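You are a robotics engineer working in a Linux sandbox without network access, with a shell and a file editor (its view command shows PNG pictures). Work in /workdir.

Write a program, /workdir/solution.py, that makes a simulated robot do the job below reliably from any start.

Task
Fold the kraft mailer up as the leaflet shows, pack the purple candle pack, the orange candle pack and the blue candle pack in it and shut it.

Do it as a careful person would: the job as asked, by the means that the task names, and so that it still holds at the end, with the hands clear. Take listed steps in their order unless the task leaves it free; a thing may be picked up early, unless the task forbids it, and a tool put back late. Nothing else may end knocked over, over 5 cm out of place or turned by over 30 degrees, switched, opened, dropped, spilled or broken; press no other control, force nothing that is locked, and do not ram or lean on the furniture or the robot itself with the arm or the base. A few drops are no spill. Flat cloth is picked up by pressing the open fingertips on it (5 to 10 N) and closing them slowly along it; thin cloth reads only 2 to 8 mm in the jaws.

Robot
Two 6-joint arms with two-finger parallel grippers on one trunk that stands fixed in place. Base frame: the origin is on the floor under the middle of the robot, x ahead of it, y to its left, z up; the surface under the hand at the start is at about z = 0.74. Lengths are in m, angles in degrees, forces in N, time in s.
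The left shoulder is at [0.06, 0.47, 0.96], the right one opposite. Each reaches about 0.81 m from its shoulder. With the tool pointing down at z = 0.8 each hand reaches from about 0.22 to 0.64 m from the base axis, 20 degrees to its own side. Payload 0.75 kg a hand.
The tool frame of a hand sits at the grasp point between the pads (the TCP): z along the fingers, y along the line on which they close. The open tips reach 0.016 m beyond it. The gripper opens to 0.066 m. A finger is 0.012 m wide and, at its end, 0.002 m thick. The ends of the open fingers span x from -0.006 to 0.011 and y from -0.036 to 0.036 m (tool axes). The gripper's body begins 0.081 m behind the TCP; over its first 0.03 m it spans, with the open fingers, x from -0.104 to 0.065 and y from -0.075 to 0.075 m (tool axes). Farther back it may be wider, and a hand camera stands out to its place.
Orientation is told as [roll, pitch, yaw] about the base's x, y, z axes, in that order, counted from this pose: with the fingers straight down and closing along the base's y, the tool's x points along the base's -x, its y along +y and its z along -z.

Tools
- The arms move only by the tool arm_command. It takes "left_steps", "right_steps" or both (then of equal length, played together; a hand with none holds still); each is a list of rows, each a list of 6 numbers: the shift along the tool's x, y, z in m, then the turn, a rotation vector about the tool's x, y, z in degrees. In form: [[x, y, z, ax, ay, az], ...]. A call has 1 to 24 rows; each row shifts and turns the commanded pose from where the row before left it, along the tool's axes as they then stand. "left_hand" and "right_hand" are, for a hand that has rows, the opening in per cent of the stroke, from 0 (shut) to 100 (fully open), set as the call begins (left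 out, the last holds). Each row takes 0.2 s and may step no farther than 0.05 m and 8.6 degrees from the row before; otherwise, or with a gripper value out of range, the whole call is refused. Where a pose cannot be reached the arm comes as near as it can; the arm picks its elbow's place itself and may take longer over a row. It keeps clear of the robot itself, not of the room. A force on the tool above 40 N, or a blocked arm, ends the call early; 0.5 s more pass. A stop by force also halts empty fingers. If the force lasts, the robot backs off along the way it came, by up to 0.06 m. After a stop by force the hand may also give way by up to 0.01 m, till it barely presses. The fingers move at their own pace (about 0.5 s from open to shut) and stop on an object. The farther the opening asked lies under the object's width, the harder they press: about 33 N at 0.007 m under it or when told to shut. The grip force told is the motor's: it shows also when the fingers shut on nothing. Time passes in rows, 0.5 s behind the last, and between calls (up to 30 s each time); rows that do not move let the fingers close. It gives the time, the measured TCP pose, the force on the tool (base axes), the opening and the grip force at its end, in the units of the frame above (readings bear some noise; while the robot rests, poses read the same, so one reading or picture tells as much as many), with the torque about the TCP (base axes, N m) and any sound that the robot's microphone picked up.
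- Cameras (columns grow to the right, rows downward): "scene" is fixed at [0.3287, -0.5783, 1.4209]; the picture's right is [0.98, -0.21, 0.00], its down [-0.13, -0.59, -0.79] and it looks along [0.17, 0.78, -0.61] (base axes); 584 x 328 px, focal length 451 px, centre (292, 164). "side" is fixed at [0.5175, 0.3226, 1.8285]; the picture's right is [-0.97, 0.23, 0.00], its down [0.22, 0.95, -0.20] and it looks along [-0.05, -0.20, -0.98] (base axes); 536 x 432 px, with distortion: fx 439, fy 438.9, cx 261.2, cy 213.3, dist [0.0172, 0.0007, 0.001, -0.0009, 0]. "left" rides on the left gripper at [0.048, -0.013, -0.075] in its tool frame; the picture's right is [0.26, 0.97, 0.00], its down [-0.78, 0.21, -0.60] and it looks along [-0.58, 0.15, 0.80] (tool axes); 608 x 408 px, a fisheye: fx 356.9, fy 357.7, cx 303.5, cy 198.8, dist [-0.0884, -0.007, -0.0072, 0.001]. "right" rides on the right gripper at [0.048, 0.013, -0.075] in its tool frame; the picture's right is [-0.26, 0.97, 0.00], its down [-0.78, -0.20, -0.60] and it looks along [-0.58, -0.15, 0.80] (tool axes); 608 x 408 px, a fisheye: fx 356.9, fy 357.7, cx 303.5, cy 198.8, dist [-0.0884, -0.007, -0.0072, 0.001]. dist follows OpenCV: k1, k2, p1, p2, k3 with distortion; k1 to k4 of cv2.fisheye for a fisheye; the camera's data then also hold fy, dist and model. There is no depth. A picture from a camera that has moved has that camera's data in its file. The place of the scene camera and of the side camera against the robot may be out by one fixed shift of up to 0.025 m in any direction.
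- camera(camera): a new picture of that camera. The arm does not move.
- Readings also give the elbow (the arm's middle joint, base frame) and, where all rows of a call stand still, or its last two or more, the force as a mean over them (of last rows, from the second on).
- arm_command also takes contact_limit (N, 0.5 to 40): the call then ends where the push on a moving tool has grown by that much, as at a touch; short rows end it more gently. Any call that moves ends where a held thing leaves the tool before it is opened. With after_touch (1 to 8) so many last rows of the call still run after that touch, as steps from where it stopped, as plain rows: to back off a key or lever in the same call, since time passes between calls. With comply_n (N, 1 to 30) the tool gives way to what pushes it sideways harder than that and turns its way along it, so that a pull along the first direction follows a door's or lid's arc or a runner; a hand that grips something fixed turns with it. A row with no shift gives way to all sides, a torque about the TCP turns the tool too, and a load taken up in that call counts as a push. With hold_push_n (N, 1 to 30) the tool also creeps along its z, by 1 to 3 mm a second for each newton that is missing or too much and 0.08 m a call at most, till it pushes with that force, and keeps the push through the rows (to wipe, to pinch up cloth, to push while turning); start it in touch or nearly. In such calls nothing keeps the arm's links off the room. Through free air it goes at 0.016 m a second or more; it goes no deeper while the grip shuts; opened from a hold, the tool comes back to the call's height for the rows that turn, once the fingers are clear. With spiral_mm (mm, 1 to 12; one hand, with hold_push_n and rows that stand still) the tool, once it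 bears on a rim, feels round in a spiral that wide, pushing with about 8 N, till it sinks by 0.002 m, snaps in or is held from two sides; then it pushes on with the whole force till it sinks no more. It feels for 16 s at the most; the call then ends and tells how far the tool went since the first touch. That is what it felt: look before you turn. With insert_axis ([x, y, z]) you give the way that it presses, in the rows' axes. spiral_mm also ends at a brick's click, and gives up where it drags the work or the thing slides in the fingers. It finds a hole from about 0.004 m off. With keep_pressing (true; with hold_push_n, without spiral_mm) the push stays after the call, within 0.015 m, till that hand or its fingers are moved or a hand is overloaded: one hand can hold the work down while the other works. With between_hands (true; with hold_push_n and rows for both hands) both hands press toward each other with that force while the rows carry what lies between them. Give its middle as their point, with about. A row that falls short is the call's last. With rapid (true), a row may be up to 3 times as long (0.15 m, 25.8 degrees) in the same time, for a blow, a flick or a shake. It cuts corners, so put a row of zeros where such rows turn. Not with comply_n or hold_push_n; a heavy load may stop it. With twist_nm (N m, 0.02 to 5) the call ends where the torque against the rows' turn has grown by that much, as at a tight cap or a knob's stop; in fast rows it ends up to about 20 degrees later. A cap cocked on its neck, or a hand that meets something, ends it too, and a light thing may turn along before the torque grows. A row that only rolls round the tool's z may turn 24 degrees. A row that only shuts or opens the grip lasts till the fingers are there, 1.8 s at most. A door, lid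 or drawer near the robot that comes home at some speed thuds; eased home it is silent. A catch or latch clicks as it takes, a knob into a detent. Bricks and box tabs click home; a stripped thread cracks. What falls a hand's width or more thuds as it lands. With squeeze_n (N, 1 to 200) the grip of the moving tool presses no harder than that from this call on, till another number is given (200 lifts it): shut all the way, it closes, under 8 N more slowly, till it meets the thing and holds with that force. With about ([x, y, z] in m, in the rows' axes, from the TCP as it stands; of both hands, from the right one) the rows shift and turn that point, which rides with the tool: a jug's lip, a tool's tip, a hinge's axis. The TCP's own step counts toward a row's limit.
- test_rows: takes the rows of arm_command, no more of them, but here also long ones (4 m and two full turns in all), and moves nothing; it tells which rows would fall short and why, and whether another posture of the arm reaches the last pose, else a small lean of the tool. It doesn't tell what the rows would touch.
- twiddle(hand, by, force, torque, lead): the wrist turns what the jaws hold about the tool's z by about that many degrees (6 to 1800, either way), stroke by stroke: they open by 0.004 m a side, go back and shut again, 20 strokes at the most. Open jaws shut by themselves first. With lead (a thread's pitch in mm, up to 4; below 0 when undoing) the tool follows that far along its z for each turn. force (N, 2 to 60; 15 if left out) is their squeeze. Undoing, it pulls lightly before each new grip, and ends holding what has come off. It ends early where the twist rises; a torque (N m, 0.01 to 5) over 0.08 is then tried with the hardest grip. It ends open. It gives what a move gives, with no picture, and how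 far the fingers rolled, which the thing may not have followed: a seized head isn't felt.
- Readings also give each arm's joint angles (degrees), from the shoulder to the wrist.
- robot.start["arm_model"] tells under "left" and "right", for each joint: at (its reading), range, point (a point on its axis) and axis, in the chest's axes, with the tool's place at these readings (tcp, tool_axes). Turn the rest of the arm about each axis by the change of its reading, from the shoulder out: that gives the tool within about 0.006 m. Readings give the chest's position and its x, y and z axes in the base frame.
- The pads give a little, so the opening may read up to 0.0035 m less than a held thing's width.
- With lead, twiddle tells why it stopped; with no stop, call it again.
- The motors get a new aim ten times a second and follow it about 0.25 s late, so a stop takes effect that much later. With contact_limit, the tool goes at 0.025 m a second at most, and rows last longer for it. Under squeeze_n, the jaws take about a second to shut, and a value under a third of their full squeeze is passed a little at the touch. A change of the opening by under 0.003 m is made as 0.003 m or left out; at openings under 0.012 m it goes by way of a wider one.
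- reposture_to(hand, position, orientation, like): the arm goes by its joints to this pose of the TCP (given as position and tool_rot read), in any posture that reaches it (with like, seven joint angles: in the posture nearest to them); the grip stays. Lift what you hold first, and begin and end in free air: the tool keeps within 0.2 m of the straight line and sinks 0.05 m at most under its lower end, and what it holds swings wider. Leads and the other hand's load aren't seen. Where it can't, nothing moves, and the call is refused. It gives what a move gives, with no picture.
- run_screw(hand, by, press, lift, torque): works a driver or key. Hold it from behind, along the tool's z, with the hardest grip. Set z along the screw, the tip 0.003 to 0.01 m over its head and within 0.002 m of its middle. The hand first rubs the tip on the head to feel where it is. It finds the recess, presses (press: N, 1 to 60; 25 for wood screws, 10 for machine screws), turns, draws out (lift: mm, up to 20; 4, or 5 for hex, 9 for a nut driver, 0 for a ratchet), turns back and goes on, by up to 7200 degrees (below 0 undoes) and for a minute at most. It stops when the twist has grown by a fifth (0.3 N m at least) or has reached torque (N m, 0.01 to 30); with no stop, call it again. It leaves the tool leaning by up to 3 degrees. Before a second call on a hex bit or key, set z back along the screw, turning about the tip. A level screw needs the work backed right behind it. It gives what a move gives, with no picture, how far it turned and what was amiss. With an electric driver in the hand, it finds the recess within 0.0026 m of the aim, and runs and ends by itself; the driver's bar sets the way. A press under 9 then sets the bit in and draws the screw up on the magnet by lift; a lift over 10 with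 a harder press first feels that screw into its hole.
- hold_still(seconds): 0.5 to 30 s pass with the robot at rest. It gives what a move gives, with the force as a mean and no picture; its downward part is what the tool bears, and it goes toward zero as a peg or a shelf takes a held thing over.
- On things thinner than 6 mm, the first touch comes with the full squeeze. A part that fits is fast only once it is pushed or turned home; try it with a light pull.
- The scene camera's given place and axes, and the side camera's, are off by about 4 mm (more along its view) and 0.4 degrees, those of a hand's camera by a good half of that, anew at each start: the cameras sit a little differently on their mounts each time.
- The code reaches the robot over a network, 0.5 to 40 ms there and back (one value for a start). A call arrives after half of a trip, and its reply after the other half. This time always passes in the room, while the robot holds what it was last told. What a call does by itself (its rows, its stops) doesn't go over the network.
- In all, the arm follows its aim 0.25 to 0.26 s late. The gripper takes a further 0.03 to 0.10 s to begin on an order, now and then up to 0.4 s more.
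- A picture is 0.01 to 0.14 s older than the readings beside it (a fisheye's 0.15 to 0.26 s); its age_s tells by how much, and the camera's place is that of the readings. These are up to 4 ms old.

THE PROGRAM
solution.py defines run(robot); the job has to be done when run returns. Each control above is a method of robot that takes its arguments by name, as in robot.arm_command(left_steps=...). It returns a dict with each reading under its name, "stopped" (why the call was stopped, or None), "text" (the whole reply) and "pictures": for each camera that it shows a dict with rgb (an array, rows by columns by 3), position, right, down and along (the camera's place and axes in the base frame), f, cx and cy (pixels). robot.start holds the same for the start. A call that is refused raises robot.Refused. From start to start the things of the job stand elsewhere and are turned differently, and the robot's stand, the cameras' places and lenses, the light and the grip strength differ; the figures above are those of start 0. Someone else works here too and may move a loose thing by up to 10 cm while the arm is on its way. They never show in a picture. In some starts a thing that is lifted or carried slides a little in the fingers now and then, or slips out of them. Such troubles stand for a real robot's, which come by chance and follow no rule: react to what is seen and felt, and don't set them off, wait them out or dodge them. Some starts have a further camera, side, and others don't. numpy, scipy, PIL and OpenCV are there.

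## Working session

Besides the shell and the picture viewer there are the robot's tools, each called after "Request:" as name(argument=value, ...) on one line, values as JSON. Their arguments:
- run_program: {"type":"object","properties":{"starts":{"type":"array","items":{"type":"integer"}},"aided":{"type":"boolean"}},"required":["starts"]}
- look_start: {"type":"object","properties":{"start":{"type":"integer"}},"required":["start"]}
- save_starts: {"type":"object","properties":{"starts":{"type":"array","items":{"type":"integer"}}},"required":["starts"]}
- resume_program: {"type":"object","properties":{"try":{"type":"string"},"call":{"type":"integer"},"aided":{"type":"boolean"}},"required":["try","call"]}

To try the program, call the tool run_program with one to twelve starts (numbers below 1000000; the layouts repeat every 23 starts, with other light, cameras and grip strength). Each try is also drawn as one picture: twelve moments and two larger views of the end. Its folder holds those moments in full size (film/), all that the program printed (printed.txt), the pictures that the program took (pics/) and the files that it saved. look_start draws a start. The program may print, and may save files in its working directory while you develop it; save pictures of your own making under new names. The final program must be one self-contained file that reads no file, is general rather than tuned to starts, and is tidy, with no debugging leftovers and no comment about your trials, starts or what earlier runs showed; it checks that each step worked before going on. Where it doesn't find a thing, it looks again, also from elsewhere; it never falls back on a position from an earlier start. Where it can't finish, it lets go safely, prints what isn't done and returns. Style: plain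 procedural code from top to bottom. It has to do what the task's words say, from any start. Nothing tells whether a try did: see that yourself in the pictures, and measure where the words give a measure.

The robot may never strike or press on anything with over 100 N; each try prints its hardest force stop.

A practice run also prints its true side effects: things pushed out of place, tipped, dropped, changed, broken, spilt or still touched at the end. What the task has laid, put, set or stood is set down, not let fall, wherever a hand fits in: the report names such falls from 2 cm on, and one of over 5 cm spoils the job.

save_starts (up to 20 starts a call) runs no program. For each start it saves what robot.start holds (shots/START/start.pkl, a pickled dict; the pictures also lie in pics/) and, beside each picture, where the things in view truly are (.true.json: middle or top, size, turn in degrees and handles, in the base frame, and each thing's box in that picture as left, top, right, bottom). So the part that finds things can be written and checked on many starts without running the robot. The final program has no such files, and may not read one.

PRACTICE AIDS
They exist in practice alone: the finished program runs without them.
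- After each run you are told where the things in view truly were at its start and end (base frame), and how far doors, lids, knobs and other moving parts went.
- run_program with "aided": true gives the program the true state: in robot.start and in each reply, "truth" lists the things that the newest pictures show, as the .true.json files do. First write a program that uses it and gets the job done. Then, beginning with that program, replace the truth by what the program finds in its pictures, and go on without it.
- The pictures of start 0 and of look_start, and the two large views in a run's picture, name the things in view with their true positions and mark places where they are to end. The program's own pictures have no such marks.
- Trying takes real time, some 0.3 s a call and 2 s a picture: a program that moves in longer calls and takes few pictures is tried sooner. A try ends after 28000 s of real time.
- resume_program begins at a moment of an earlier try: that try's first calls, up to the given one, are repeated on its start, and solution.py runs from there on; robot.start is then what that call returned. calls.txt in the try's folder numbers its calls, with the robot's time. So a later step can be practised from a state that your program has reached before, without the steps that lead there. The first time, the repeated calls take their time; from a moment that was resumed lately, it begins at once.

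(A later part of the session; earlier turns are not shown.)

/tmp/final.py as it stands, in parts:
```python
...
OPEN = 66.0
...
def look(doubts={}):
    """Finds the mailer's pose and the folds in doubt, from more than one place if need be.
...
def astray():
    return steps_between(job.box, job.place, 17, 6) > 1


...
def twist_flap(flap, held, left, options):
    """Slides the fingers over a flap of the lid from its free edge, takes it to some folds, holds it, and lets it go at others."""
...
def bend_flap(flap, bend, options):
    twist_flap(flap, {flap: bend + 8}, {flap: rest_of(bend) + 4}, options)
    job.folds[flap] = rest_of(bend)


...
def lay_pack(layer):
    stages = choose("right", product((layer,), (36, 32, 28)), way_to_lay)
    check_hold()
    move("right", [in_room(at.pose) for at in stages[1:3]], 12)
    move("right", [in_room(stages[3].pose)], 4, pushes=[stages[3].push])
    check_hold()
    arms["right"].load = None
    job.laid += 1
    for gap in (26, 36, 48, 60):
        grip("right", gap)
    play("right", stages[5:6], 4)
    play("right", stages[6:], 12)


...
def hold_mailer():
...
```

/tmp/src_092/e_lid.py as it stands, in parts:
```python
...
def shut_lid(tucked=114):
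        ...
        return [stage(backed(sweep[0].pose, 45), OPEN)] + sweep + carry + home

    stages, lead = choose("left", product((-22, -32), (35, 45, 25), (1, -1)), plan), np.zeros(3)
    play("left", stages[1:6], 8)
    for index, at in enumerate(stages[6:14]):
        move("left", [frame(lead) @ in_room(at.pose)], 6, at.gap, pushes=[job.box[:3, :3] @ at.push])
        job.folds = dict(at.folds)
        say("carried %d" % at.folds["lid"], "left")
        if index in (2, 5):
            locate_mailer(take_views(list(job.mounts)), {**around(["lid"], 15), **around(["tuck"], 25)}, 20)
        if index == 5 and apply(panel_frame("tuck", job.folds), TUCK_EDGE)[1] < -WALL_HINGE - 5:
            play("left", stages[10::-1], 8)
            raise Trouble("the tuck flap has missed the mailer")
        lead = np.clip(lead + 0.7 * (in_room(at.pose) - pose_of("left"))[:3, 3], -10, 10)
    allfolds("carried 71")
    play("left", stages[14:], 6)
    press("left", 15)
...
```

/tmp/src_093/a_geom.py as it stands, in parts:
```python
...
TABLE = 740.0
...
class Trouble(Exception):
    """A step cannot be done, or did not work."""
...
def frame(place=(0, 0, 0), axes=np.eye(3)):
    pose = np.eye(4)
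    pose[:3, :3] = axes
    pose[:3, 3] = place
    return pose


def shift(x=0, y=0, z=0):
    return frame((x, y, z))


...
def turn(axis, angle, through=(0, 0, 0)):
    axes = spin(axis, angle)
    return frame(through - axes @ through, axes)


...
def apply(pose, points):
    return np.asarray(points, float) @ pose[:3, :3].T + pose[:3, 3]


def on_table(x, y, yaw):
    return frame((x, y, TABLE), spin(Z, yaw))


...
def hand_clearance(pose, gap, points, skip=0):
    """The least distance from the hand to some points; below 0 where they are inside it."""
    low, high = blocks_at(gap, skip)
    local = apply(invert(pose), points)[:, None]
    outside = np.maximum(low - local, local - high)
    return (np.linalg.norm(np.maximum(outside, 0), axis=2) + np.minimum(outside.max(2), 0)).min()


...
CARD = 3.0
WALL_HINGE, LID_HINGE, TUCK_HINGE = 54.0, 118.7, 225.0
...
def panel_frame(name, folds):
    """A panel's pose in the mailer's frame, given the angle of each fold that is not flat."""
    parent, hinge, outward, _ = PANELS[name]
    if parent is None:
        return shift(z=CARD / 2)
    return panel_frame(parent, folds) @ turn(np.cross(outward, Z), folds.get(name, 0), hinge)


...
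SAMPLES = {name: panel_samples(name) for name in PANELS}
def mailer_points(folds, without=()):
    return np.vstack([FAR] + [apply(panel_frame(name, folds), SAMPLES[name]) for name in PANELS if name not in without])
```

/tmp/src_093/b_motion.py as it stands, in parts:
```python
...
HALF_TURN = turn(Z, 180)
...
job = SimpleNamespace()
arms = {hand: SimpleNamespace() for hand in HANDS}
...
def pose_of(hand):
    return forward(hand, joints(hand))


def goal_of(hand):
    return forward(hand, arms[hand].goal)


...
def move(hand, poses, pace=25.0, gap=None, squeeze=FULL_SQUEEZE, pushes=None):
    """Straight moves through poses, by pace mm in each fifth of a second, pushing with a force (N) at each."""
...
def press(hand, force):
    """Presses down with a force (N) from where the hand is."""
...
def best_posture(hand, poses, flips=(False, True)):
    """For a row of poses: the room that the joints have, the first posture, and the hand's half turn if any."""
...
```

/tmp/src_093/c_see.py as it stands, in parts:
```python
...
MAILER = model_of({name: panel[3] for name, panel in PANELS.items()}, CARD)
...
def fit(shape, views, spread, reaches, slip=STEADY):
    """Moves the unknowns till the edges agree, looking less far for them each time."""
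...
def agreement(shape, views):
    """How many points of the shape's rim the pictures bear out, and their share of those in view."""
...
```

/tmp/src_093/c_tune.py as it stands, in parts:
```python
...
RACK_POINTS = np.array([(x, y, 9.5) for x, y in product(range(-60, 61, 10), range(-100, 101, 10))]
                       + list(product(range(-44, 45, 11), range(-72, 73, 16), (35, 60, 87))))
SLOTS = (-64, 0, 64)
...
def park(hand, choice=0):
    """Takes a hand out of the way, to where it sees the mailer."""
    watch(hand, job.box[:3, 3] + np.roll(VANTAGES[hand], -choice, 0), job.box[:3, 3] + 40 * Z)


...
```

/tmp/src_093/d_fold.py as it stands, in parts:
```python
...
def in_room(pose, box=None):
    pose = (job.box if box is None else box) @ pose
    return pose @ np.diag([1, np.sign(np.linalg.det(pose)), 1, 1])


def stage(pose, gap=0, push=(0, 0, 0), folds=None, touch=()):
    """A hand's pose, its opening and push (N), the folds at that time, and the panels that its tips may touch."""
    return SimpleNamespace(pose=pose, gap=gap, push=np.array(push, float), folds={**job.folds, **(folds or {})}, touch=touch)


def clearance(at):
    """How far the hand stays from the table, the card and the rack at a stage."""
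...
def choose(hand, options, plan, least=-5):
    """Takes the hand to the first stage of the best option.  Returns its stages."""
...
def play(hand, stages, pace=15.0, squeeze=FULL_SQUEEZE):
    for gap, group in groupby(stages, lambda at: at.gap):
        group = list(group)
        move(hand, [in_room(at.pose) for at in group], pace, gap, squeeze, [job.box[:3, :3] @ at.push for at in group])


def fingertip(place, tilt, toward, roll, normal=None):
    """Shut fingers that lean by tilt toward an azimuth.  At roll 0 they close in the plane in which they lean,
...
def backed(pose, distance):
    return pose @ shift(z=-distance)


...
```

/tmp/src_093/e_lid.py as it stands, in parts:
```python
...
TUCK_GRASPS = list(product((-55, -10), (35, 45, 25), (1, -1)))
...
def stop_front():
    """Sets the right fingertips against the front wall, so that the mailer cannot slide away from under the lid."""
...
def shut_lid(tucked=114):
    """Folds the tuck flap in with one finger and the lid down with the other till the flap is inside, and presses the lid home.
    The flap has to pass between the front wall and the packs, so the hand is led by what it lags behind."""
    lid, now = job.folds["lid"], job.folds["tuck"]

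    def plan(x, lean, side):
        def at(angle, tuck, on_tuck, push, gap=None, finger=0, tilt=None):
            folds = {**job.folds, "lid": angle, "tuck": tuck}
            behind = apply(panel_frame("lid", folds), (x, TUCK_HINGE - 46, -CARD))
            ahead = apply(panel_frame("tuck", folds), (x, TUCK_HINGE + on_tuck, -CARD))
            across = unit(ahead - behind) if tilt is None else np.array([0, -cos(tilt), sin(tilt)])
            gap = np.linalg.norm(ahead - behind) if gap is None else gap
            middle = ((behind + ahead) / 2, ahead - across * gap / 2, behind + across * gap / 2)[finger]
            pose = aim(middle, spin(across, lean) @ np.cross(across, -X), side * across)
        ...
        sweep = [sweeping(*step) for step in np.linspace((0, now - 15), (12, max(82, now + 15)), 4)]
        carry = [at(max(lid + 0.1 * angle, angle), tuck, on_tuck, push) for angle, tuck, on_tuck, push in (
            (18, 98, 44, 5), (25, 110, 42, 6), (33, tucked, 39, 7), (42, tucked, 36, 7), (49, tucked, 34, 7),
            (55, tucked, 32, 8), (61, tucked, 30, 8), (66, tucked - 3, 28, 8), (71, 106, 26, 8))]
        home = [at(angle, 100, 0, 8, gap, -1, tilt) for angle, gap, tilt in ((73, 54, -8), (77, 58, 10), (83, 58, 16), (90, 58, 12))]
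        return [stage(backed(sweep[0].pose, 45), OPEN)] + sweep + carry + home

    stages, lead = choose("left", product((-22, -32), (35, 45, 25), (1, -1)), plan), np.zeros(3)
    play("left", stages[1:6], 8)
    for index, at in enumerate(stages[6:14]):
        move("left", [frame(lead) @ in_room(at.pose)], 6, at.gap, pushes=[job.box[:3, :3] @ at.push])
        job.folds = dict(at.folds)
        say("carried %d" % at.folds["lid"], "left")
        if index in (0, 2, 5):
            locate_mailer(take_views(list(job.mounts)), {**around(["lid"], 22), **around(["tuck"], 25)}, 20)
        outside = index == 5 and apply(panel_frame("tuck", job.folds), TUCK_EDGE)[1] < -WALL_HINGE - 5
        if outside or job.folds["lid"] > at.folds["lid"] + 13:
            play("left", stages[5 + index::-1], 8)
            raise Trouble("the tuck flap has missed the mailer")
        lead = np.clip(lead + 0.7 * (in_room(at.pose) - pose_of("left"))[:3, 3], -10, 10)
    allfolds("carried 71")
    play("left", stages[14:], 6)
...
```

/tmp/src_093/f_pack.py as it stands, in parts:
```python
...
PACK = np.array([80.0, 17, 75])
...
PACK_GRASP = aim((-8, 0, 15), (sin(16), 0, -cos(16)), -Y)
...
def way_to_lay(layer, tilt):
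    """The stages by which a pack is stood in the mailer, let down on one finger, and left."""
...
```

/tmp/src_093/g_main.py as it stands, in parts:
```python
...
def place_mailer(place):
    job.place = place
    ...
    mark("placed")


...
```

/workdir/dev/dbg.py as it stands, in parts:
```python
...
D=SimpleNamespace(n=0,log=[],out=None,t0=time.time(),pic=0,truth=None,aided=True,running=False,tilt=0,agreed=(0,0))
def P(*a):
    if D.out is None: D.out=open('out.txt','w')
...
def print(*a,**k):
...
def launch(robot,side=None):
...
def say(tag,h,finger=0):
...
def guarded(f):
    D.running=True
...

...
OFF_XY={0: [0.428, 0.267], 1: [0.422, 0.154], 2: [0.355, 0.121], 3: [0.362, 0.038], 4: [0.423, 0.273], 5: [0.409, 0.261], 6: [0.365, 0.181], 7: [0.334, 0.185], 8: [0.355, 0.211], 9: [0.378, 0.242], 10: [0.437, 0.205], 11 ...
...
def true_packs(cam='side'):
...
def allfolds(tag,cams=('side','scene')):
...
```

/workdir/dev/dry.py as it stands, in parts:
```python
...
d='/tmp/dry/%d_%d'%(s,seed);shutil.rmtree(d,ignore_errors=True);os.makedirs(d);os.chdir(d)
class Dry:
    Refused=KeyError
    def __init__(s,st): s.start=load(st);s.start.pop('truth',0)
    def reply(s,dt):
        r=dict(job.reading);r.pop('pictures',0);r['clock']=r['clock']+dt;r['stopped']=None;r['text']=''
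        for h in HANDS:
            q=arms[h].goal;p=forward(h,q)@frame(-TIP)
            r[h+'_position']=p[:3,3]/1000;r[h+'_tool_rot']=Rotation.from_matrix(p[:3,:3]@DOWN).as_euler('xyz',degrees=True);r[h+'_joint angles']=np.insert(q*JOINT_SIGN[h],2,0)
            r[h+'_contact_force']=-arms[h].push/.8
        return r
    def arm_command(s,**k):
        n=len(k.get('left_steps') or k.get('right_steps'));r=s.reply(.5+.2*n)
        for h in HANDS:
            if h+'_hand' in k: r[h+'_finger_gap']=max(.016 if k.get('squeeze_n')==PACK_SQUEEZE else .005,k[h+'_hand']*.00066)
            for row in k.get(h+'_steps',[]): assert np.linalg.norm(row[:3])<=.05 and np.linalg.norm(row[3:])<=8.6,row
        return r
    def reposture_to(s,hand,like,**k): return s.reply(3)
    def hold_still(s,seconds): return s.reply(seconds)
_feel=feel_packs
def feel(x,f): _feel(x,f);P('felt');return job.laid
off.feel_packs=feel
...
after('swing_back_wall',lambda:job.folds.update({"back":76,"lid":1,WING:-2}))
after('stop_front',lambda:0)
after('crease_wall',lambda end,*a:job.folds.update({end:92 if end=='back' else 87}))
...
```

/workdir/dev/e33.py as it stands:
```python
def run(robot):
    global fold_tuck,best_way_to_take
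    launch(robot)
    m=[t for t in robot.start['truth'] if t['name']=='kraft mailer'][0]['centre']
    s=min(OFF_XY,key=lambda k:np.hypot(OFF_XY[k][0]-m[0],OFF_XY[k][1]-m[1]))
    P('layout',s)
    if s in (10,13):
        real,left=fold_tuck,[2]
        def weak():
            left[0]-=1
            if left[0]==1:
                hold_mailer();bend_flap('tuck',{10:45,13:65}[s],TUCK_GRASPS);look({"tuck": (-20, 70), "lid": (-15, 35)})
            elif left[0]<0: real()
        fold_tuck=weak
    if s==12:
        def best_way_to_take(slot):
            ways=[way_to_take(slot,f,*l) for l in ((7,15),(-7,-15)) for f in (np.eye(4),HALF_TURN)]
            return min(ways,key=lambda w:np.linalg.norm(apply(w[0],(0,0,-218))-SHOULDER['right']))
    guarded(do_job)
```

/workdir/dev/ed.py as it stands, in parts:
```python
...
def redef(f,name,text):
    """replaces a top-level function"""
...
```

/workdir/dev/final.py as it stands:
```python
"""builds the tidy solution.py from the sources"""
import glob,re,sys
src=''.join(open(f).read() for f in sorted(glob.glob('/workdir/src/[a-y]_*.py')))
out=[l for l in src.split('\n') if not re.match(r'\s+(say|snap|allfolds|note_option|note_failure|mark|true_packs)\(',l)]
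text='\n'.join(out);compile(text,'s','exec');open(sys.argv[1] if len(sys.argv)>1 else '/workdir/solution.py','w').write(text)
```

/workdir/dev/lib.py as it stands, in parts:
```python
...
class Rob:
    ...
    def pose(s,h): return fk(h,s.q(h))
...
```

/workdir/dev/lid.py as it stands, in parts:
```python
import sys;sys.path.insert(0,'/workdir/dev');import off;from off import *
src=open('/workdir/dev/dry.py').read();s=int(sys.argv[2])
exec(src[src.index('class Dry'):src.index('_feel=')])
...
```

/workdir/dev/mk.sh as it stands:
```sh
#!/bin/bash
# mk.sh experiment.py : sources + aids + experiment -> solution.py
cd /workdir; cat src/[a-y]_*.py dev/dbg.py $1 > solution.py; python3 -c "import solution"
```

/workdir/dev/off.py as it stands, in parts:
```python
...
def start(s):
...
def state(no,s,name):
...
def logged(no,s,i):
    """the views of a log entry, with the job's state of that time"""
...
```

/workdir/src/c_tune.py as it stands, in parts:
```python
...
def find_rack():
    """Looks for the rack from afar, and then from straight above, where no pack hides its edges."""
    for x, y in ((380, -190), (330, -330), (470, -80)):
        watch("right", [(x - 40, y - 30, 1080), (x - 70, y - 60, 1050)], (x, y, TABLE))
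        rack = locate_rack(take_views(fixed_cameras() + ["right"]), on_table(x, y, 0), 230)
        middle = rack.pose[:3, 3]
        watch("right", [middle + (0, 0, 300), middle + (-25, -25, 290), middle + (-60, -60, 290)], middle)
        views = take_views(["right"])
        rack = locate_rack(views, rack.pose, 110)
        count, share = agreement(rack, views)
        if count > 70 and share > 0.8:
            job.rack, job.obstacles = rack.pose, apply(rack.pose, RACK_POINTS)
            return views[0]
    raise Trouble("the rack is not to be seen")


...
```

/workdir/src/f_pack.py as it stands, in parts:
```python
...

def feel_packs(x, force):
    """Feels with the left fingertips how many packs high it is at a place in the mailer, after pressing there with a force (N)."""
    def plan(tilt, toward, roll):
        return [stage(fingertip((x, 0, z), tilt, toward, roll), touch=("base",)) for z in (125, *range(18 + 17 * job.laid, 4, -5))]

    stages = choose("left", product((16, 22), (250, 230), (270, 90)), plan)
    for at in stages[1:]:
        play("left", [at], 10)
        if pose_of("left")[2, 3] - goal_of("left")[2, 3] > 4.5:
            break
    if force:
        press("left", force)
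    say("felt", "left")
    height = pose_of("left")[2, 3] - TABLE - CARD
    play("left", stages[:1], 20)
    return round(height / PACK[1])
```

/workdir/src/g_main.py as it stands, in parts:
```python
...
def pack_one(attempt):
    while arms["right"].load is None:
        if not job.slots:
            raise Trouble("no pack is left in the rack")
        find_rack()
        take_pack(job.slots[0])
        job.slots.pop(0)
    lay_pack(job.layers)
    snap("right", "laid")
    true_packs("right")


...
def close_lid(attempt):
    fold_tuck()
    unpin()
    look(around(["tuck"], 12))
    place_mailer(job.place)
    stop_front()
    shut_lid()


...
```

```bash
cd /workdir; cat > /tmp/t4.py <<'E'
import sys;sys.path.insert(0,'/workdir/dev');import off;from off import *
start(17);state(92,41,'tuck')
steps=((8,67),(12,82),(15,50),(20,70),(25,85),(30,60),(30,80),(35,90),(40,80))
print(steps)
for x,tilt,toward,roll in ((8,44,-45,270),(8,50,-35,0)):
  spot = fingertip((x, 2 - WALL_HINGE, 32), tilt, toward, roll, -Y)
  for d in ((0,0,0),(0,-16,0),(0,-30,0),(20,-30,0),(20,-30,-15),(40,-30,-15),(40,-16,-15),(60,-20,-10),(30,-45,-10)):
    w=shift(*d)@spot
    print((x,tilt,toward,roll),d,[round(hand_clearance(w,0,apply(panel_frame('tuck',{**job.folds,'lid':a,'tuck':t}),SAMPLES['tuck']))) for a,t in steps],'card %.0f'%clearance(stage(w,touch=('front',))),
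      ['%.0f'%best_posture('right',[in_room(p,on_table(*b)) for p in (backed(w,30),w,spot)],(False,))[0] for b in ((405,160,-94),(398,160,-94),(412,160,-94),(405,175,-94),(412,160,-85))])
E
OMP_NUM_THREADS=1 python3 /tmp/t4.py; sed -n '/^def allfolds/,/^def /p' dev/dbg.py | head -8; cat /tmp/dry/"14 3.txt" | grep -A1 "lay_pack\|felt" | grep room | head -6
```

```text
((8, 67), (12, 82), (15, 50), (20, 70), (25, 85), (30, 60), (30, 80), (35, 90), (40, 80))
(8, 44, -45, 270) (0, 0, 0) [26, 21, 21, 9, 18, 1, 14, 8, 2] card 3 ['11', '12', '11', '8', '14']
(8, 44, -45, 270) (0, -16, 0) [42, 34, 35, 22, 31, 12, 27, 16, 10] card 15 ['7', '-inf', '11', '7', '14']
(8, 44, -45, 270) (0, -30, 0) [55, 47, 48, 34, 42, 24, 36, 24, 17] card 29 ['-inf', '-inf', '-inf', '-inf', '12']
(8, 44, -45, 270) (20, -30, 0) [55, 47, 48, 34, 42, 24, 38, 37, 28] card 29 ['-inf', '-inf', '-inf', '-inf', '14']
(8, 44, -45, 270) (20, -30, -15) [59, 45, 54, 31, 34, 15, 29, 39, 32] card 29 ['-inf', '-inf', '-inf', '-inf', '14']
(8, 44, -45, 270) (40, -30, -15) [59, 45, 54, 31, 34, 15, 29, 40, 32] card 29 ['-inf', '-inf', '-inf', '-inf', '14']
(8, 44, -45, 270) (40, -16, -15) [46, 31, 43, 17, 22, 3, 18, 29, 22] card 15 ['4', '-inf', '11', '4', '14']
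(8, 44, -45, 270) (60, -20, -10) [49, 37, 44, 23, 31, 13, 28, 39, 34] card 17 ['-inf', '-inf', '6', '-inf', '14']
(8, 44, -45, 270) (30, -45, -10) [72, 60, 66, 46, 49, 31, 44, 54, 46] card 42 ['-inf', '-inf', '-inf', '-inf', '1']
(8, 50, -35, 0) (0, 0, 0) [54, 34, 51, 22, 8, 5, 2, 8, 1] card 2 ['15', '13', '14', '12', '-inf']
(8, 50, -35, 0) (0, -16, 0) [67, 48, 64, 36, 23, 18, 16, 22, 14] card 13 ['11', '11', '11', '11', '1']
(8, 50, -35, 0) (0, -30, 0) [79, 61, 75, 48, 37, 29, 29, 29, 23] card 27 ['5', '-inf', '11', '5', '1']
(8, 50, -35, 0) (20, -30, 0) [79, 61, 75, 48, 37, 29, 29, 35, 27] card 27 ['3', '-inf', '10', '3', '-inf']
(8, 50, -35, 0) (20, -30, -15) [87, 67, 84, 56, 39, 38, 30, 29, 20] card 21 ['-inf', '-inf', '-inf', '-inf', '-inf']
(8, 50, -35, 0) (40, -30, -15) [88, 68, 85, 57, 40, 39, 31, 30, 21] card 12 ['-inf', '-inf', '-inf', '-inf', '-inf']
(8, 50, -35, 0) (40, -16, -15) [77, 57, 75, 46, 27, 29, 18, 17, 10] card 9 ['2', '-inf', '9', '2', '-inf']
(8, 50, -35, 0) (60, -20, -10) [80, 61, 79, 51, 36, 36, 29, 29, 23] card -2 ['1', '1', '3', '1', '-inf']
(8, 50, -35, 0) (30, -45, -10) [97, 78, 93, 66, 52, 47, 44, 45, 36] card 25 ['-inf', '-inf', '-inf', '-inf', '-inf']
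def allfolds(tag,cams=('side','scene')):
    say(tag,'left')
    if not D.aided: return
    trs=[];views=[]
    for c in cams:
        if c in job.robot.start['pictures']:
            trs.append(job.robot.camera(camera=c).get('truth'));views.append(dict(name=c,call=D.pic))
    box,f=told(trs);D.log.append(dict(tag=tag,views=views))
#423 t1016    room (16, 230, 90):0/2
#457 t1082    room (16, 250, 90):-1/26
#494 t1149    room (16, 250, 90):-0/28
```

```bash
cd /workdir; cat > /tmp/t7.py <<'E'
import sys;sys.path.insert(0,'/workdir/dev');import off;from off import *
src=open('/workdir/dev/dry.py').read();s=14
exec(src[src.index('class Dry'):src.index('_feel=')])
start(18);state(92,41,'packed');job.robot=Dry(18);D.aided=False;park('right');b0=job.box
for z in (20,37,54):
  for o in product((16,22,28),(270,250,230),(270,90)):
    cl=[clearance(stage(fingertip((-24,y,z-6),*o),touch=('base',))) for y in (-16,-8,0,8,16)]
    arm=[best_posture('left',[in_room(fingertip((-24,y,h),*o),on_table(*b)) for y,h in ((-10,125),(-10,z-6),(10,z-6))],(False,))[0] for b in ((376,112,-88),(390,112,-88),(368,150,-84))]
    if min(arm)>0 and max(cl)>-3: print(z,o,np.round(cl),np.round(arm))
E
OMP_NUM_THREADS=1 python3 /tmp/t7.py; grep -h "felt" runs/09[23]_start*/out.txt | awk '{print $7,$12,$17}' | sort -n | awk '{printf "%s/%s/%s ",$1,$2,$3}' | cut -c1-600
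```

```text
20 (16, 270, 270) [  0.  -6. -12. -19. -23.] [36. 35. 40.]
20 (16, 270, 90) [-3. -1.  6. 12.  4.] [36. 35. 28.]
20 (16, 250, 270) [ -1.  -6. -11. -17. -21.] [38. 37. 42.]
20 (16, 250, 90) [-3. -3.  1.  5. -1.] [33. 31. 28.]
20 (16, 230, 270) [ -1.  -2.  -8. -12. -18.] [39. 38. 33.]
20 (16, 230, 90) [-3. -3.  1.  4. -1.] [5. 2. 8.]
20 (22, 270, 270) [ -4.   1.  -0.  -7. -12.] [14. 13. 15.]
20 (22, 270, 90) [-4. -5. -0.  6. 14.] [30. 36. 19.]
20 (22, 250, 270) [ -4.  -3.  -3.  -8. -12.] [37. 38. 32.]
20 (22, 250, 90) [-5. -5. -3.  1.  8.] [30. 37. 19.]
20 (22, 230, 270) [-4. -2.  1. -4. -9.] [22. 24. 15.]
20 (22, 230, 90) [-4. -5. -1.  3.  4.] [ 9.  6. 12.]
20 (28, 270, 270) [-5. -4.  1.  5. -1.] [23. 23. 25.]
20 (28, 270, 90) [-5. -4. -4. -1.  6.] [20. 34.  9.]
20 (28, 250, 270) [-4. -5. -1.  0. -3.] [19. 18. 22.]
20 (28, 250, 90) [-4. -5. -5. -5.  2.] [22. 29.  8.]
20 (28, 230, 270) [-5. -4. -2. -3. -3.] [6. 6. 2.]
20 (28, 230, 90) [-5. -4. -5. -2.  4.] [5. 5. 2.]
37 (16, 270, 270) [  1.  -5. -12. -18. -21.] [38. 37. 43.]
37 (16, 270, 90) [ 4.  8. 15. 13.  5.] [39. 37. 39.]
37 (16, 250, 270) [ -2.  -6. -12. -17. -22.] [40. 39. 45.]
37 (16, 250, 90) [ 0.  5. 10.  6. -1.] [33. 31. 36.]
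37 (16, 230, 270) [  3.  -2.  -7. -13. -17.] [41. 40. 38.]
37 (16, 230, 90) [ 1.  5. 11.  5. -1.] [4. 2. 8.]
37 (22, 270, 270) [  4.   7.  -1.  -7. -12.] [14. 13. 15.]
37 (22, 270, 90) [-1.  3.  8. 14. 16.] [30. 38. 25.]
37 (22, 250, 270) [  2.   3.  -3.  -8. -12.] [42. 40. 37.]
37 (22, 250, 90) [-3.  0.  5.  9.  8.] [30. 38. 25.]
37 (22, 230, 270) [ 2.  5. -0. -5. -9.] [27. 29. 21.]
37 (22, 230, 90) [-2.  1.  6. 10.  5.] [ 9.  6. 12.]
37 (28, 270, 270) [-0.  5. 10.  6. -0.] [23. 23. 25.]
37 (28, 270, 90) [-3. -3.  2.  7. 14.] [24. 34. 14.]
37 (28, 250, 270) [-1.  1.  7.  2. -2.] [19. 18. 22.]
37 (28, 250, 90) [-4. -3.  1.  2.  9.] [25. 33. 14.]
37 (28, 230, 270) [-1.  1.  7.  3. -3.] [10. 11.  6.]
37 (28, 230, 90) [-3. -3.  2.  4. 11.] [ 9. 10.  5.]
54 (16, 270, 270) [  1.  -5. -11. -18. -21.] [40. 39. 45.]
54 (16, 270, 90) [13. 19. 22. 14.  6.] [36. 39. 26.]
54 (16, 250, 270) [ -1.  -5. -11. -16. -21.] [42. 41. 47.]
54 (16, 250, 90) [10. 16. 14.  7. -1.] [33. 31. 26.]
54 (16, 230, 270) [  4.  -1.  -6. -11. -16.] [43. 42. 44.]
54 (16, 230, 90) [10. 16. 13.  5. -1.] [4. 2. 7.]
54 (22, 270, 270) [ 15.   7.   0.  -6. -11.] [14. 13. 15.]
54 (22, 270, 90) [10. 14. 20. 24. 16.] [30. 40. 19.]
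54 (22, 250, 270) [ 11.   3.  -1.  -7. -12.] [44. 43. 42.]
54 (22, 250, 90) [ 7. 11. 17. 16.  9.] [30. 38. 19.]
54 (22, 230, 270) [ 11.   7.   0.  -4. -10.] [32. 34. 26.]
54 (22, 230, 90) [ 7. 12. 18. 13.  5.] [ 9.  5. 12.]
54 (28, 270, 270) [10. 16. 14.  6. -1.] [23. 23. 25.]
54 (28, 270, 90) [ 5.  9. 14. 19. 24.] [24. 38. 14.]
54 (28, 250, 270) [ 8. 12.  9.  2. -2.] [19. 18. 22.]
54 (28, 250, 90) [ 4.  7. 12. 16. 19.] [25. 36. 14.]
54 (28, 230, 270) [ 9. 13. 10.  3. -2.] [15. 16. 11.]
54 (28, 230, 90) [ 5.  7. 13. 17. 13.] [14. 11. 10.]
18/8/16 19/9/13 19/9/14 20/5/10 20/5/10 20/5/10 20/5/12 20/5/8 20/5/8 20/5/9 20/5/9 21/6/10 21/6/11 21/6/12 21/6/7 21/6/8 21/6/9 23/8/16 35/8/10 35/8/13 36/9/13 36/9/13 36/9/14 37/5/6 37/5/6 37/5/7 37/5/7 37/5/7 37/5/8 37/5/8 37/5/8 37/5/9 37/5/9 38/6/7 40/8/9 52/8/12 52/8/13 53/9/10 53/9/10 53/9/13 54/5/6 54/5/6 54/5/7 54/5/7 54/5/8 54/5/9 55/6/10 55/6/6 55/6/9 56/7/9 74/5/3 
```

```bash
cd /workdir; sed -n '/^def agreement/,/^def search/p;/^def scan/,/^$/p' src/c_see.py | head -60; cat > /tmp/t8.py <<'E'
import sys;sys.path.insert(0,'/workdir/dev');import off;from off import *
start(18)
for s,i in ((36,119),(36,136),(63,116),(37,114),(40,112)):
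    state(93,s,'tuck');views,e=logged(93,s,i);out=[]
    for lid,tuck in ((25,110),(37,75),(48,35)):
        m=SimpleNamespace(model=MAILER,pose=job.box,folds={**job.folds,'lid':lid,'tuck':tuck})
        fit(m,views,{"pose":(3,3,1.5),'lid':6,'tuck':10},(10,6,4,3));c,sh=agreement(m,views)
        out.append('%.0f/%.0f %d %.2f'%(m.folds['lid'],m.folds['tuck'],c,sh))
    print(s,[v.name for v in views],out)
E
OMP_NUM_THREADS=1 python3 /tmp/t8.py
```

```text
def agreement(shape, views):
    """How many points of the shape's rim the pictures bear out, and their share of those in view."""
    borne = []
    for view in views:
        match_edges(shape, view, 2.5)
        borne += list(view.edges.clear[view.edges.rim] > 0.3)
    return sum(borne), sum(borne) / max(1, len(borne))


def search(shape, views, span, turns, stride, eye=None):
def scan(shape, views, fold, low, high):
    """Tries a fold at the angles that it may have, and leaves it at the likeliest."""
    expected, scores = shape.folds[fold], {}
    for angle in (expected, *np.arange(low, high + 1, 5.0)):
        shape.folds[fold] = angle
        if mailer_points(shape.folds)[:, 2].min() > -4:
            scores[angle] = support(shape, views) - 3 * abs(angle - expected) / (high - low)
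    shape.folds[fold] = max(scores, key=scores.get, default=expected)
36 ['scene', 'right', 'left'] ['33/107 196 0.76', '35/75 221 0.82', '53/26 256 0.97']
36 ['scene', 'right', 'left'] ['34/105 201 0.75', '43/71 222 0.83', '52/28 265 0.99']
63 ['scene', 'right', 'left', 'side'] ['22/108 277 0.76', '31/80 300 0.87', '47/31 291 0.82']
37 ['scene', 'right', 'left', 'side'] ['32/106 311 0.83', '30/84 315 0.84', '48/31 301 0.82']
40 ['scene', 'right', 'left', 'side'] ['31/106 311 0.93', '31/82 296 0.86', '47/35 263 0.72']
```

```bash
cd /workdir; export OMP_NUM_THREADS=1; cat > /tmp/p4.py <<'E'
import sys;sys.path.insert(0,'/workdir/dev');from ed import *
redef('f','way_to_take','''
def way_to_take(slot, facing, lean):
    """The poses by which the hand comes down on a pack.  Leaning above the slot lets the arm reach farther."""
    pack, grasp = job.rack @ shift(0, slot, 47), facing @ PACK_GRASP
    return [pack @ shift(z=lift) @ turn(X, angle, grasp[:3, 3]) @ grasp for lift, angle in ((70, lean), (40, 0), (0, 0))]
''')
redef('f','best_way_to_take','''
def best_way_to_take(slot):
    mailer = apply(job.box, mailer_points(job.folds))
    ways = [way_to_take(slot, facing, lean) for lean, facing in product((0, 12, -12), (np.eye(4), HALF_TURN))]
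    return max(ways, key=lambda way: min(12, best_posture("right", way, (False,))[0], *(hand_clearance(pose, 44, mailer) for pose in way)))
''')
redef('f','feel_packs','''
def feel_packs(x, force):
    """Feels with the left fingertips how many packs high it is at a place in the mailer, after pressing there with a force (N).
    Then they draw the top pack to the back wall, out of the tuck flap's way."""
    def plan(tilt, toward, roll):
        spots = [(-8, 125), *((-8, z) for z in range(18 + 17 * job.laid, 4, -5)), (9, 17 * job.laid)]
        return [stage(fingertip((x, y, z), tilt, toward, roll), touch=("base",)) for y, z in spots]

    stages = choose("left", product((16, 22), (270, 250), (90, 270)), plan)
    for at in stages[1:-1]:
        play("left", [at], 10)
        if pose_of("left")[2, 3] - goal_of("left")[2, 3] > 4.5:
            break
    if force:
        press("left", force)
    say("felt", "left")
    height = pose_of("left")[2, 3] - TABLE - CARD
    move("left", [frame(17 * job.box[:3, 1]) @ goal_of("left")], 4)
    say("drawn", "left")
    move("left", [shift(z=20) @ goal_of("left"), in_room(stages[0].pose)], 15)
    true_packs("left")
    return round(height / PACK[1])
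''')
sub('t','''            job.rack, job.obstacles = rack.pose, apply(rack.pose, RACK_POINTS)
''','''            if job.rack is not None and rack.pose[:3, 0] @ job.rack[:3, 0] < 0:
                rack.pose = rack.pose @ HALF_TURN
            job.rack, job.obstacles = rack.pose, apply(rack.pose, RACK_POINTS)
''')
sub('g','''        if not job.slots:
            raise Trouble("no pack is left in the rack")
''','''        if not job.slots:
            job.slots = list(SLOTS)
            raise Trouble("no pack is left in the rack")
''')
redef('e','stop_front','''
def guard_front():
    """Brings the right fingertips near the front wall.  Returns the stage at which they keep the mailer from sliding away."""
    def plan(x, tilt, toward, roll):
        spot = fingertip((x, 2 - WALL_HINGE, 32), tilt, toward, roll, -Y)
        near = shift(y=-16) @ spot
        passing = ({"lid": 27, "tuck": 95}, {"lid": 60, "tuck": 110})
        return ([stage(backed(near, 45)), stage(near, folds={"lid": 30, "tuck": 65})]
                + [stage(spot, folds=folds, touch=("front",)) for folds in passing])

    stages = choose("right", product((8, 0), (50, 44, 38), (-35, -45), (270, 0)), plan)
    job.pinned, arms["right"].clamping = True, False
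    play("right", stages[1:2], 12)
    return stages[2]
''')
sub('e','''    lid, now = job.folds["lid"], job.folds["tuck"]

    def plan(x, lean, side):''','''    guard, lid, now = guard_front(), job.folds["lid"], job.folds["tuck"]

    def plan(x, lean, side):''')
sub('e','''    play("left", stages[1:6], 8)
''','''    play("left", stages[1:7], 8)
    play("right", [guard], 4)
    say("stop", "right")
''')
sub('e','if index in (0, 2, 5):','if index in (2, 5):')
sub('g','''    place_mailer(job.place)
    stop_front()
''','')
E
python3 /tmp/p4.py; sed -i "s/^after('stop_front',lambda:0)/after('guard_front',lambda:0)/; s/^def feel(x,f): _feel(x,f);/def feel(x,f): _feel(x,f);job.box=job.box@shift(y=9);/" dev/dry.py; sed -n '/^def shut_lid/,$p' src/e_lid.py | tail -26; dev/d.sh "14 1" "17 2" "10 1" "0 3"; grep -A1 "felt\|guard_front\|shut_lid" "/tmp/dry/10 1.txt" | head -0; grep -B1 "lay_pack\|felt\|guard_front\|shut_lid" /tmp/dry/{"14 1","10 1"}.txt -h | grep -v "^--" | cut -d' ' -f3- | tr '\n' ';'
```

```text
    stages, lead = choose("left", product((-22, -32), (35, 45, 25), (1, -1)), plan), np.zeros(3)
    play("left", stages[1:7], 8)
    play("right", [guard], 4)
    say("stop", "right")
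    for index, at in enumerate(stages[6:14]):
        move("left", [frame(lead) @ in_room(at.pose)], 6, at.gap, pushes=[job.box[:3, :3] @ at.push])
        job.folds = dict(at.folds)
        say("carried %d" % at.folds["lid"], "left")
        if index in (2, 5):
            locate_mailer(take_views(list(job.mounts)), {**around(["lid"], 22), **around(["tuck"], 25)}, 20)
        outside = index == 5 and apply(panel_frame("tuck", job.folds), TUCK_EDGE)[1] < -WALL_HINGE - 5
        if outside or job.folds["lid"] > at.folds["lid"] + 13:
            play("left", stages[5 + index::-1], 8)
            raise Trouble("the tuck flap has missed the mailer")
        lead = np.clip(lead + 0.7 * (in_room(at.pose) - pose_of("left"))[:3, 3], -10, 10)
    allfolds("carried 71")
    play("left", stages[14:], 6)
    press("left", 15)
    allfolds("home")
    if pose_of("left")[2, 3] - goal_of("left")[2, 3] > 3:
        press("left", 26)
        allfolds("harder")
    withdraw("left", 60, 15)
    unpin()
    job.folds.update({"lid": 90, "tuck": 30})
== 14 1: 5 drags;  #628 t1458 real 93
#258 t627 PRINT Trouble with turning the mailer round: the left arm cannot reach.
#628 t1458 PRINT The mailer is folded, packed and shut.
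== 17 2: 4 drags;  #605 t1397 real 89
#605 t1397 PRINT The mailer is folded, packed and shut.
== 10 1: 4 drags;  #607 t1432 real 78
#607 t1432 PRINT The mailer is folded, packed and shut.
== 0 3: 6 drags;  #616 t1429 real 89
#616 t1429 PRINT The mailer is folded, packed and shut.
   room (0, 32):5/6;lay_pack (370 154 -82) 1s;   room (16, 270, 90):-2/32;felt;   room (1, 32):-3/7;lay_pack (382 152 -84) 1s;   room (16, 270, 90):-2/39;felt;   room (2, 32):1/4;lay_pack (393 165 -89) 1s;   room (22, 270, 270):-1/14;felt;   room (8, 44, -45, 270):3/10;guard_front (405 162 -94) 2s;   room (-22, 45, -1):8/19;shut_lid (410 164 -94) 3s;   room (0, 28):4/11;lay_pack (373 115 -85) 1s;   room (16, 270, 90):-2/29;felt;   room (1, 28):-2/15;lay_pack (378 118 -84) 1s;   room (16, 270, 90):-2/36;felt;   room (2, 28):-4/14;lay_pack (392 120 -84) 1s;   room (16, 270, 90):-2/35;felt;   room (8, 44, -45, 270):3/9;guard_front (408 165 -95) 2s;   room (-22, 45, -1):8/21;shut_lid (408 165 -94) 3s;
```

```bash
cd /workdir; cat > /tmp/t7.py <<'E'
import sys;sys.path.insert(0,'/workdir/dev');import off;from off import *
src=open('/workdir/dev/dry.py').read();s=14
exec(src[src.index('class Dry'):src.index('_feel=')])
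start(18);state(92,41,'packed');job.robot=Dry(18);D.aided=False;park('left')
for b in ((368,112,-88),(376,112,-88),(386,112,-88),(396,112,-88),(386,116,-83),(386,112,-93),(368,150,-84),(380,150,-84),(392,150,-84),(392,150,-89),(380,150,-79)):
    job.box=on_table(*b);row=[]
    for layer in range(3):
        r=[]
        for tilt in (36,32,28):
            st=way_to_lay(layer,tilt);r.append((min(clearance(a) for a in st),best_posture('right',[in_room(a.pose) for a in st],(False,))[0]))
        row.append(' '.join('%.0f/%s'%(c,'%.0f'%a if a>-9 else '-') for c,a in r))
    print(b,' | '.join(row))
E
OMP_NUM_THREADS=1 python3 /tmp/t7.py
```

```text
(368, 112, -88) 1/18 5/16 7/13 | -7/20 -1/20 2/17 | -3/20 -1/21 3/19
(376, 112, -88) 1/17 5/15 7/12 | -7/21 -1/19 2/16 | -3/22 -1/21 3/18
(386, 112, -88) 1/16 5/14 7/11 | -7/20 -1/18 2/15 | -3/22 -1/19 3/17
(396, 112, -88) 1/15 5/13 7/9 | -7/19 -1/17 2/14 | -3/20 -1/18 3/15
(386, 116, -83) 1/15 5/13 7/10 | -7/19 -1/17 2/14 | -3/19 -1/19 3/16
(386, 112, -93) 1/16 5/14 7/10 | -7/20 -1/18 2/15 | -3/20 -1/19 3/16
(368, 150, -84) 1/10 5/6 7/0 | -7/14 -1/11 2/7 | -3/16 -1/13 3/8
(380, 150, -84) 1/8 5/4 7/- | -7/13 -1/9 2/4 | -3/14 -1/11 3/5
(392, 150, -84) 1/6 5/1 7/- | -7/11 -1/7 2/1 | -3/12 -1/9 3/0
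(392, 150, -89) 1/6 5/1 7/- | -7/11 -1/7 2/- | -3/13 -1/9 3/-
(380, 150, -79) 1/8 5/4 7/- | -7/12 -1/9 2/5 | -3/14 -1/11 3/5
```

```bash
cd /workdir; export OMP_NUM_THREADS=1; cat > /tmp/p5.py <<'E'
import sys;sys.path.insert(0,'/workdir/dev');from ed import *
sub('f','(36, 32, 28)), way_to_lay)','(36, 32, 28)), way_to_lay, -8)')
sub('g','''            raise Trouble("no pack is left in the rack")
''','''            raise Trouble("no pack is left in the rack")
        if astray():
            place_mailer(job.place)
''')
E
python3 /tmp/p5.py; cat > dev/e34.py <<'E'

def run(robot):
    global fold_tuck,play,leaning_pack
    launch(robot)
    m=[t for t in robot.start['truth'] if t['name']=='kraft mailer'][0]['centre']
    s=min(OFF_XY,key=lambda k:np.hypot(OFF_XY[k][0]-m[0],OFF_XY[k][1]-m[1]))
    P('layout',s)
    real,left=fold_tuck,[2]
    def weak():
        left[0]-=1
        if left[0]==1:
            doubts={"tuck": (-20, 70), "lid": (-15, 35)}
            hold_mailer()
            if s==12:
                twist_flap('tuck',{'lid':28,'tuck':5},{'lid':12,'tuck':0},TUCK_GRASPS);look(doubts)
                twist_flap('tuck',{'lid':-15,'tuck':-5},{'lid':3,'tuck':0},TUCK_GRASPS);look(doubts)
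            bend_flap('tuck',{13:80,7:73,12:92}[s],TUCK_GRASPS);look(doubts)
        elif left[0]<0: real()
    if s in (13,7,12):
        fold_tuck=weak
        lp=leaning_pack
        def leaning_pack(layer,tilt): return shift(y=-9*(layer!=1))@lp(layer,tilt)
    plain=play
    def play(hand,stages,*a):
        if hand=='left' and len(stages)==6 and a==(8,) and stages[0].gap==OPEN:
            for at in stages:
                plain(hand,[at],*a);allfolds('sweep %.0f/%.0f'%(at.folds['lid'],at.folds['tuck']),('scene','left'))
        else: plain(hand,stages,*a)
    guarded(do_job)
E
dev/mk.sh dev/e34.py; rm -rf /tmp/src_094; cp -r src /tmp/src_094; sed -n '/^def true_packs/,/return ps/p' dev/dbg.py | head -3; grep -n "true_packs" dev/final.py
```

```text
def true_packs(cam='side'):
    if not D.aided: return
    tr=job.robot.camera(camera=cam).get('truth') or []
4:out=[l for l in src.split('\n') if not re.match(r'\s+(say|snap|allfolds|note_option|note_failure|mark|true_packs)\(',l)]
```

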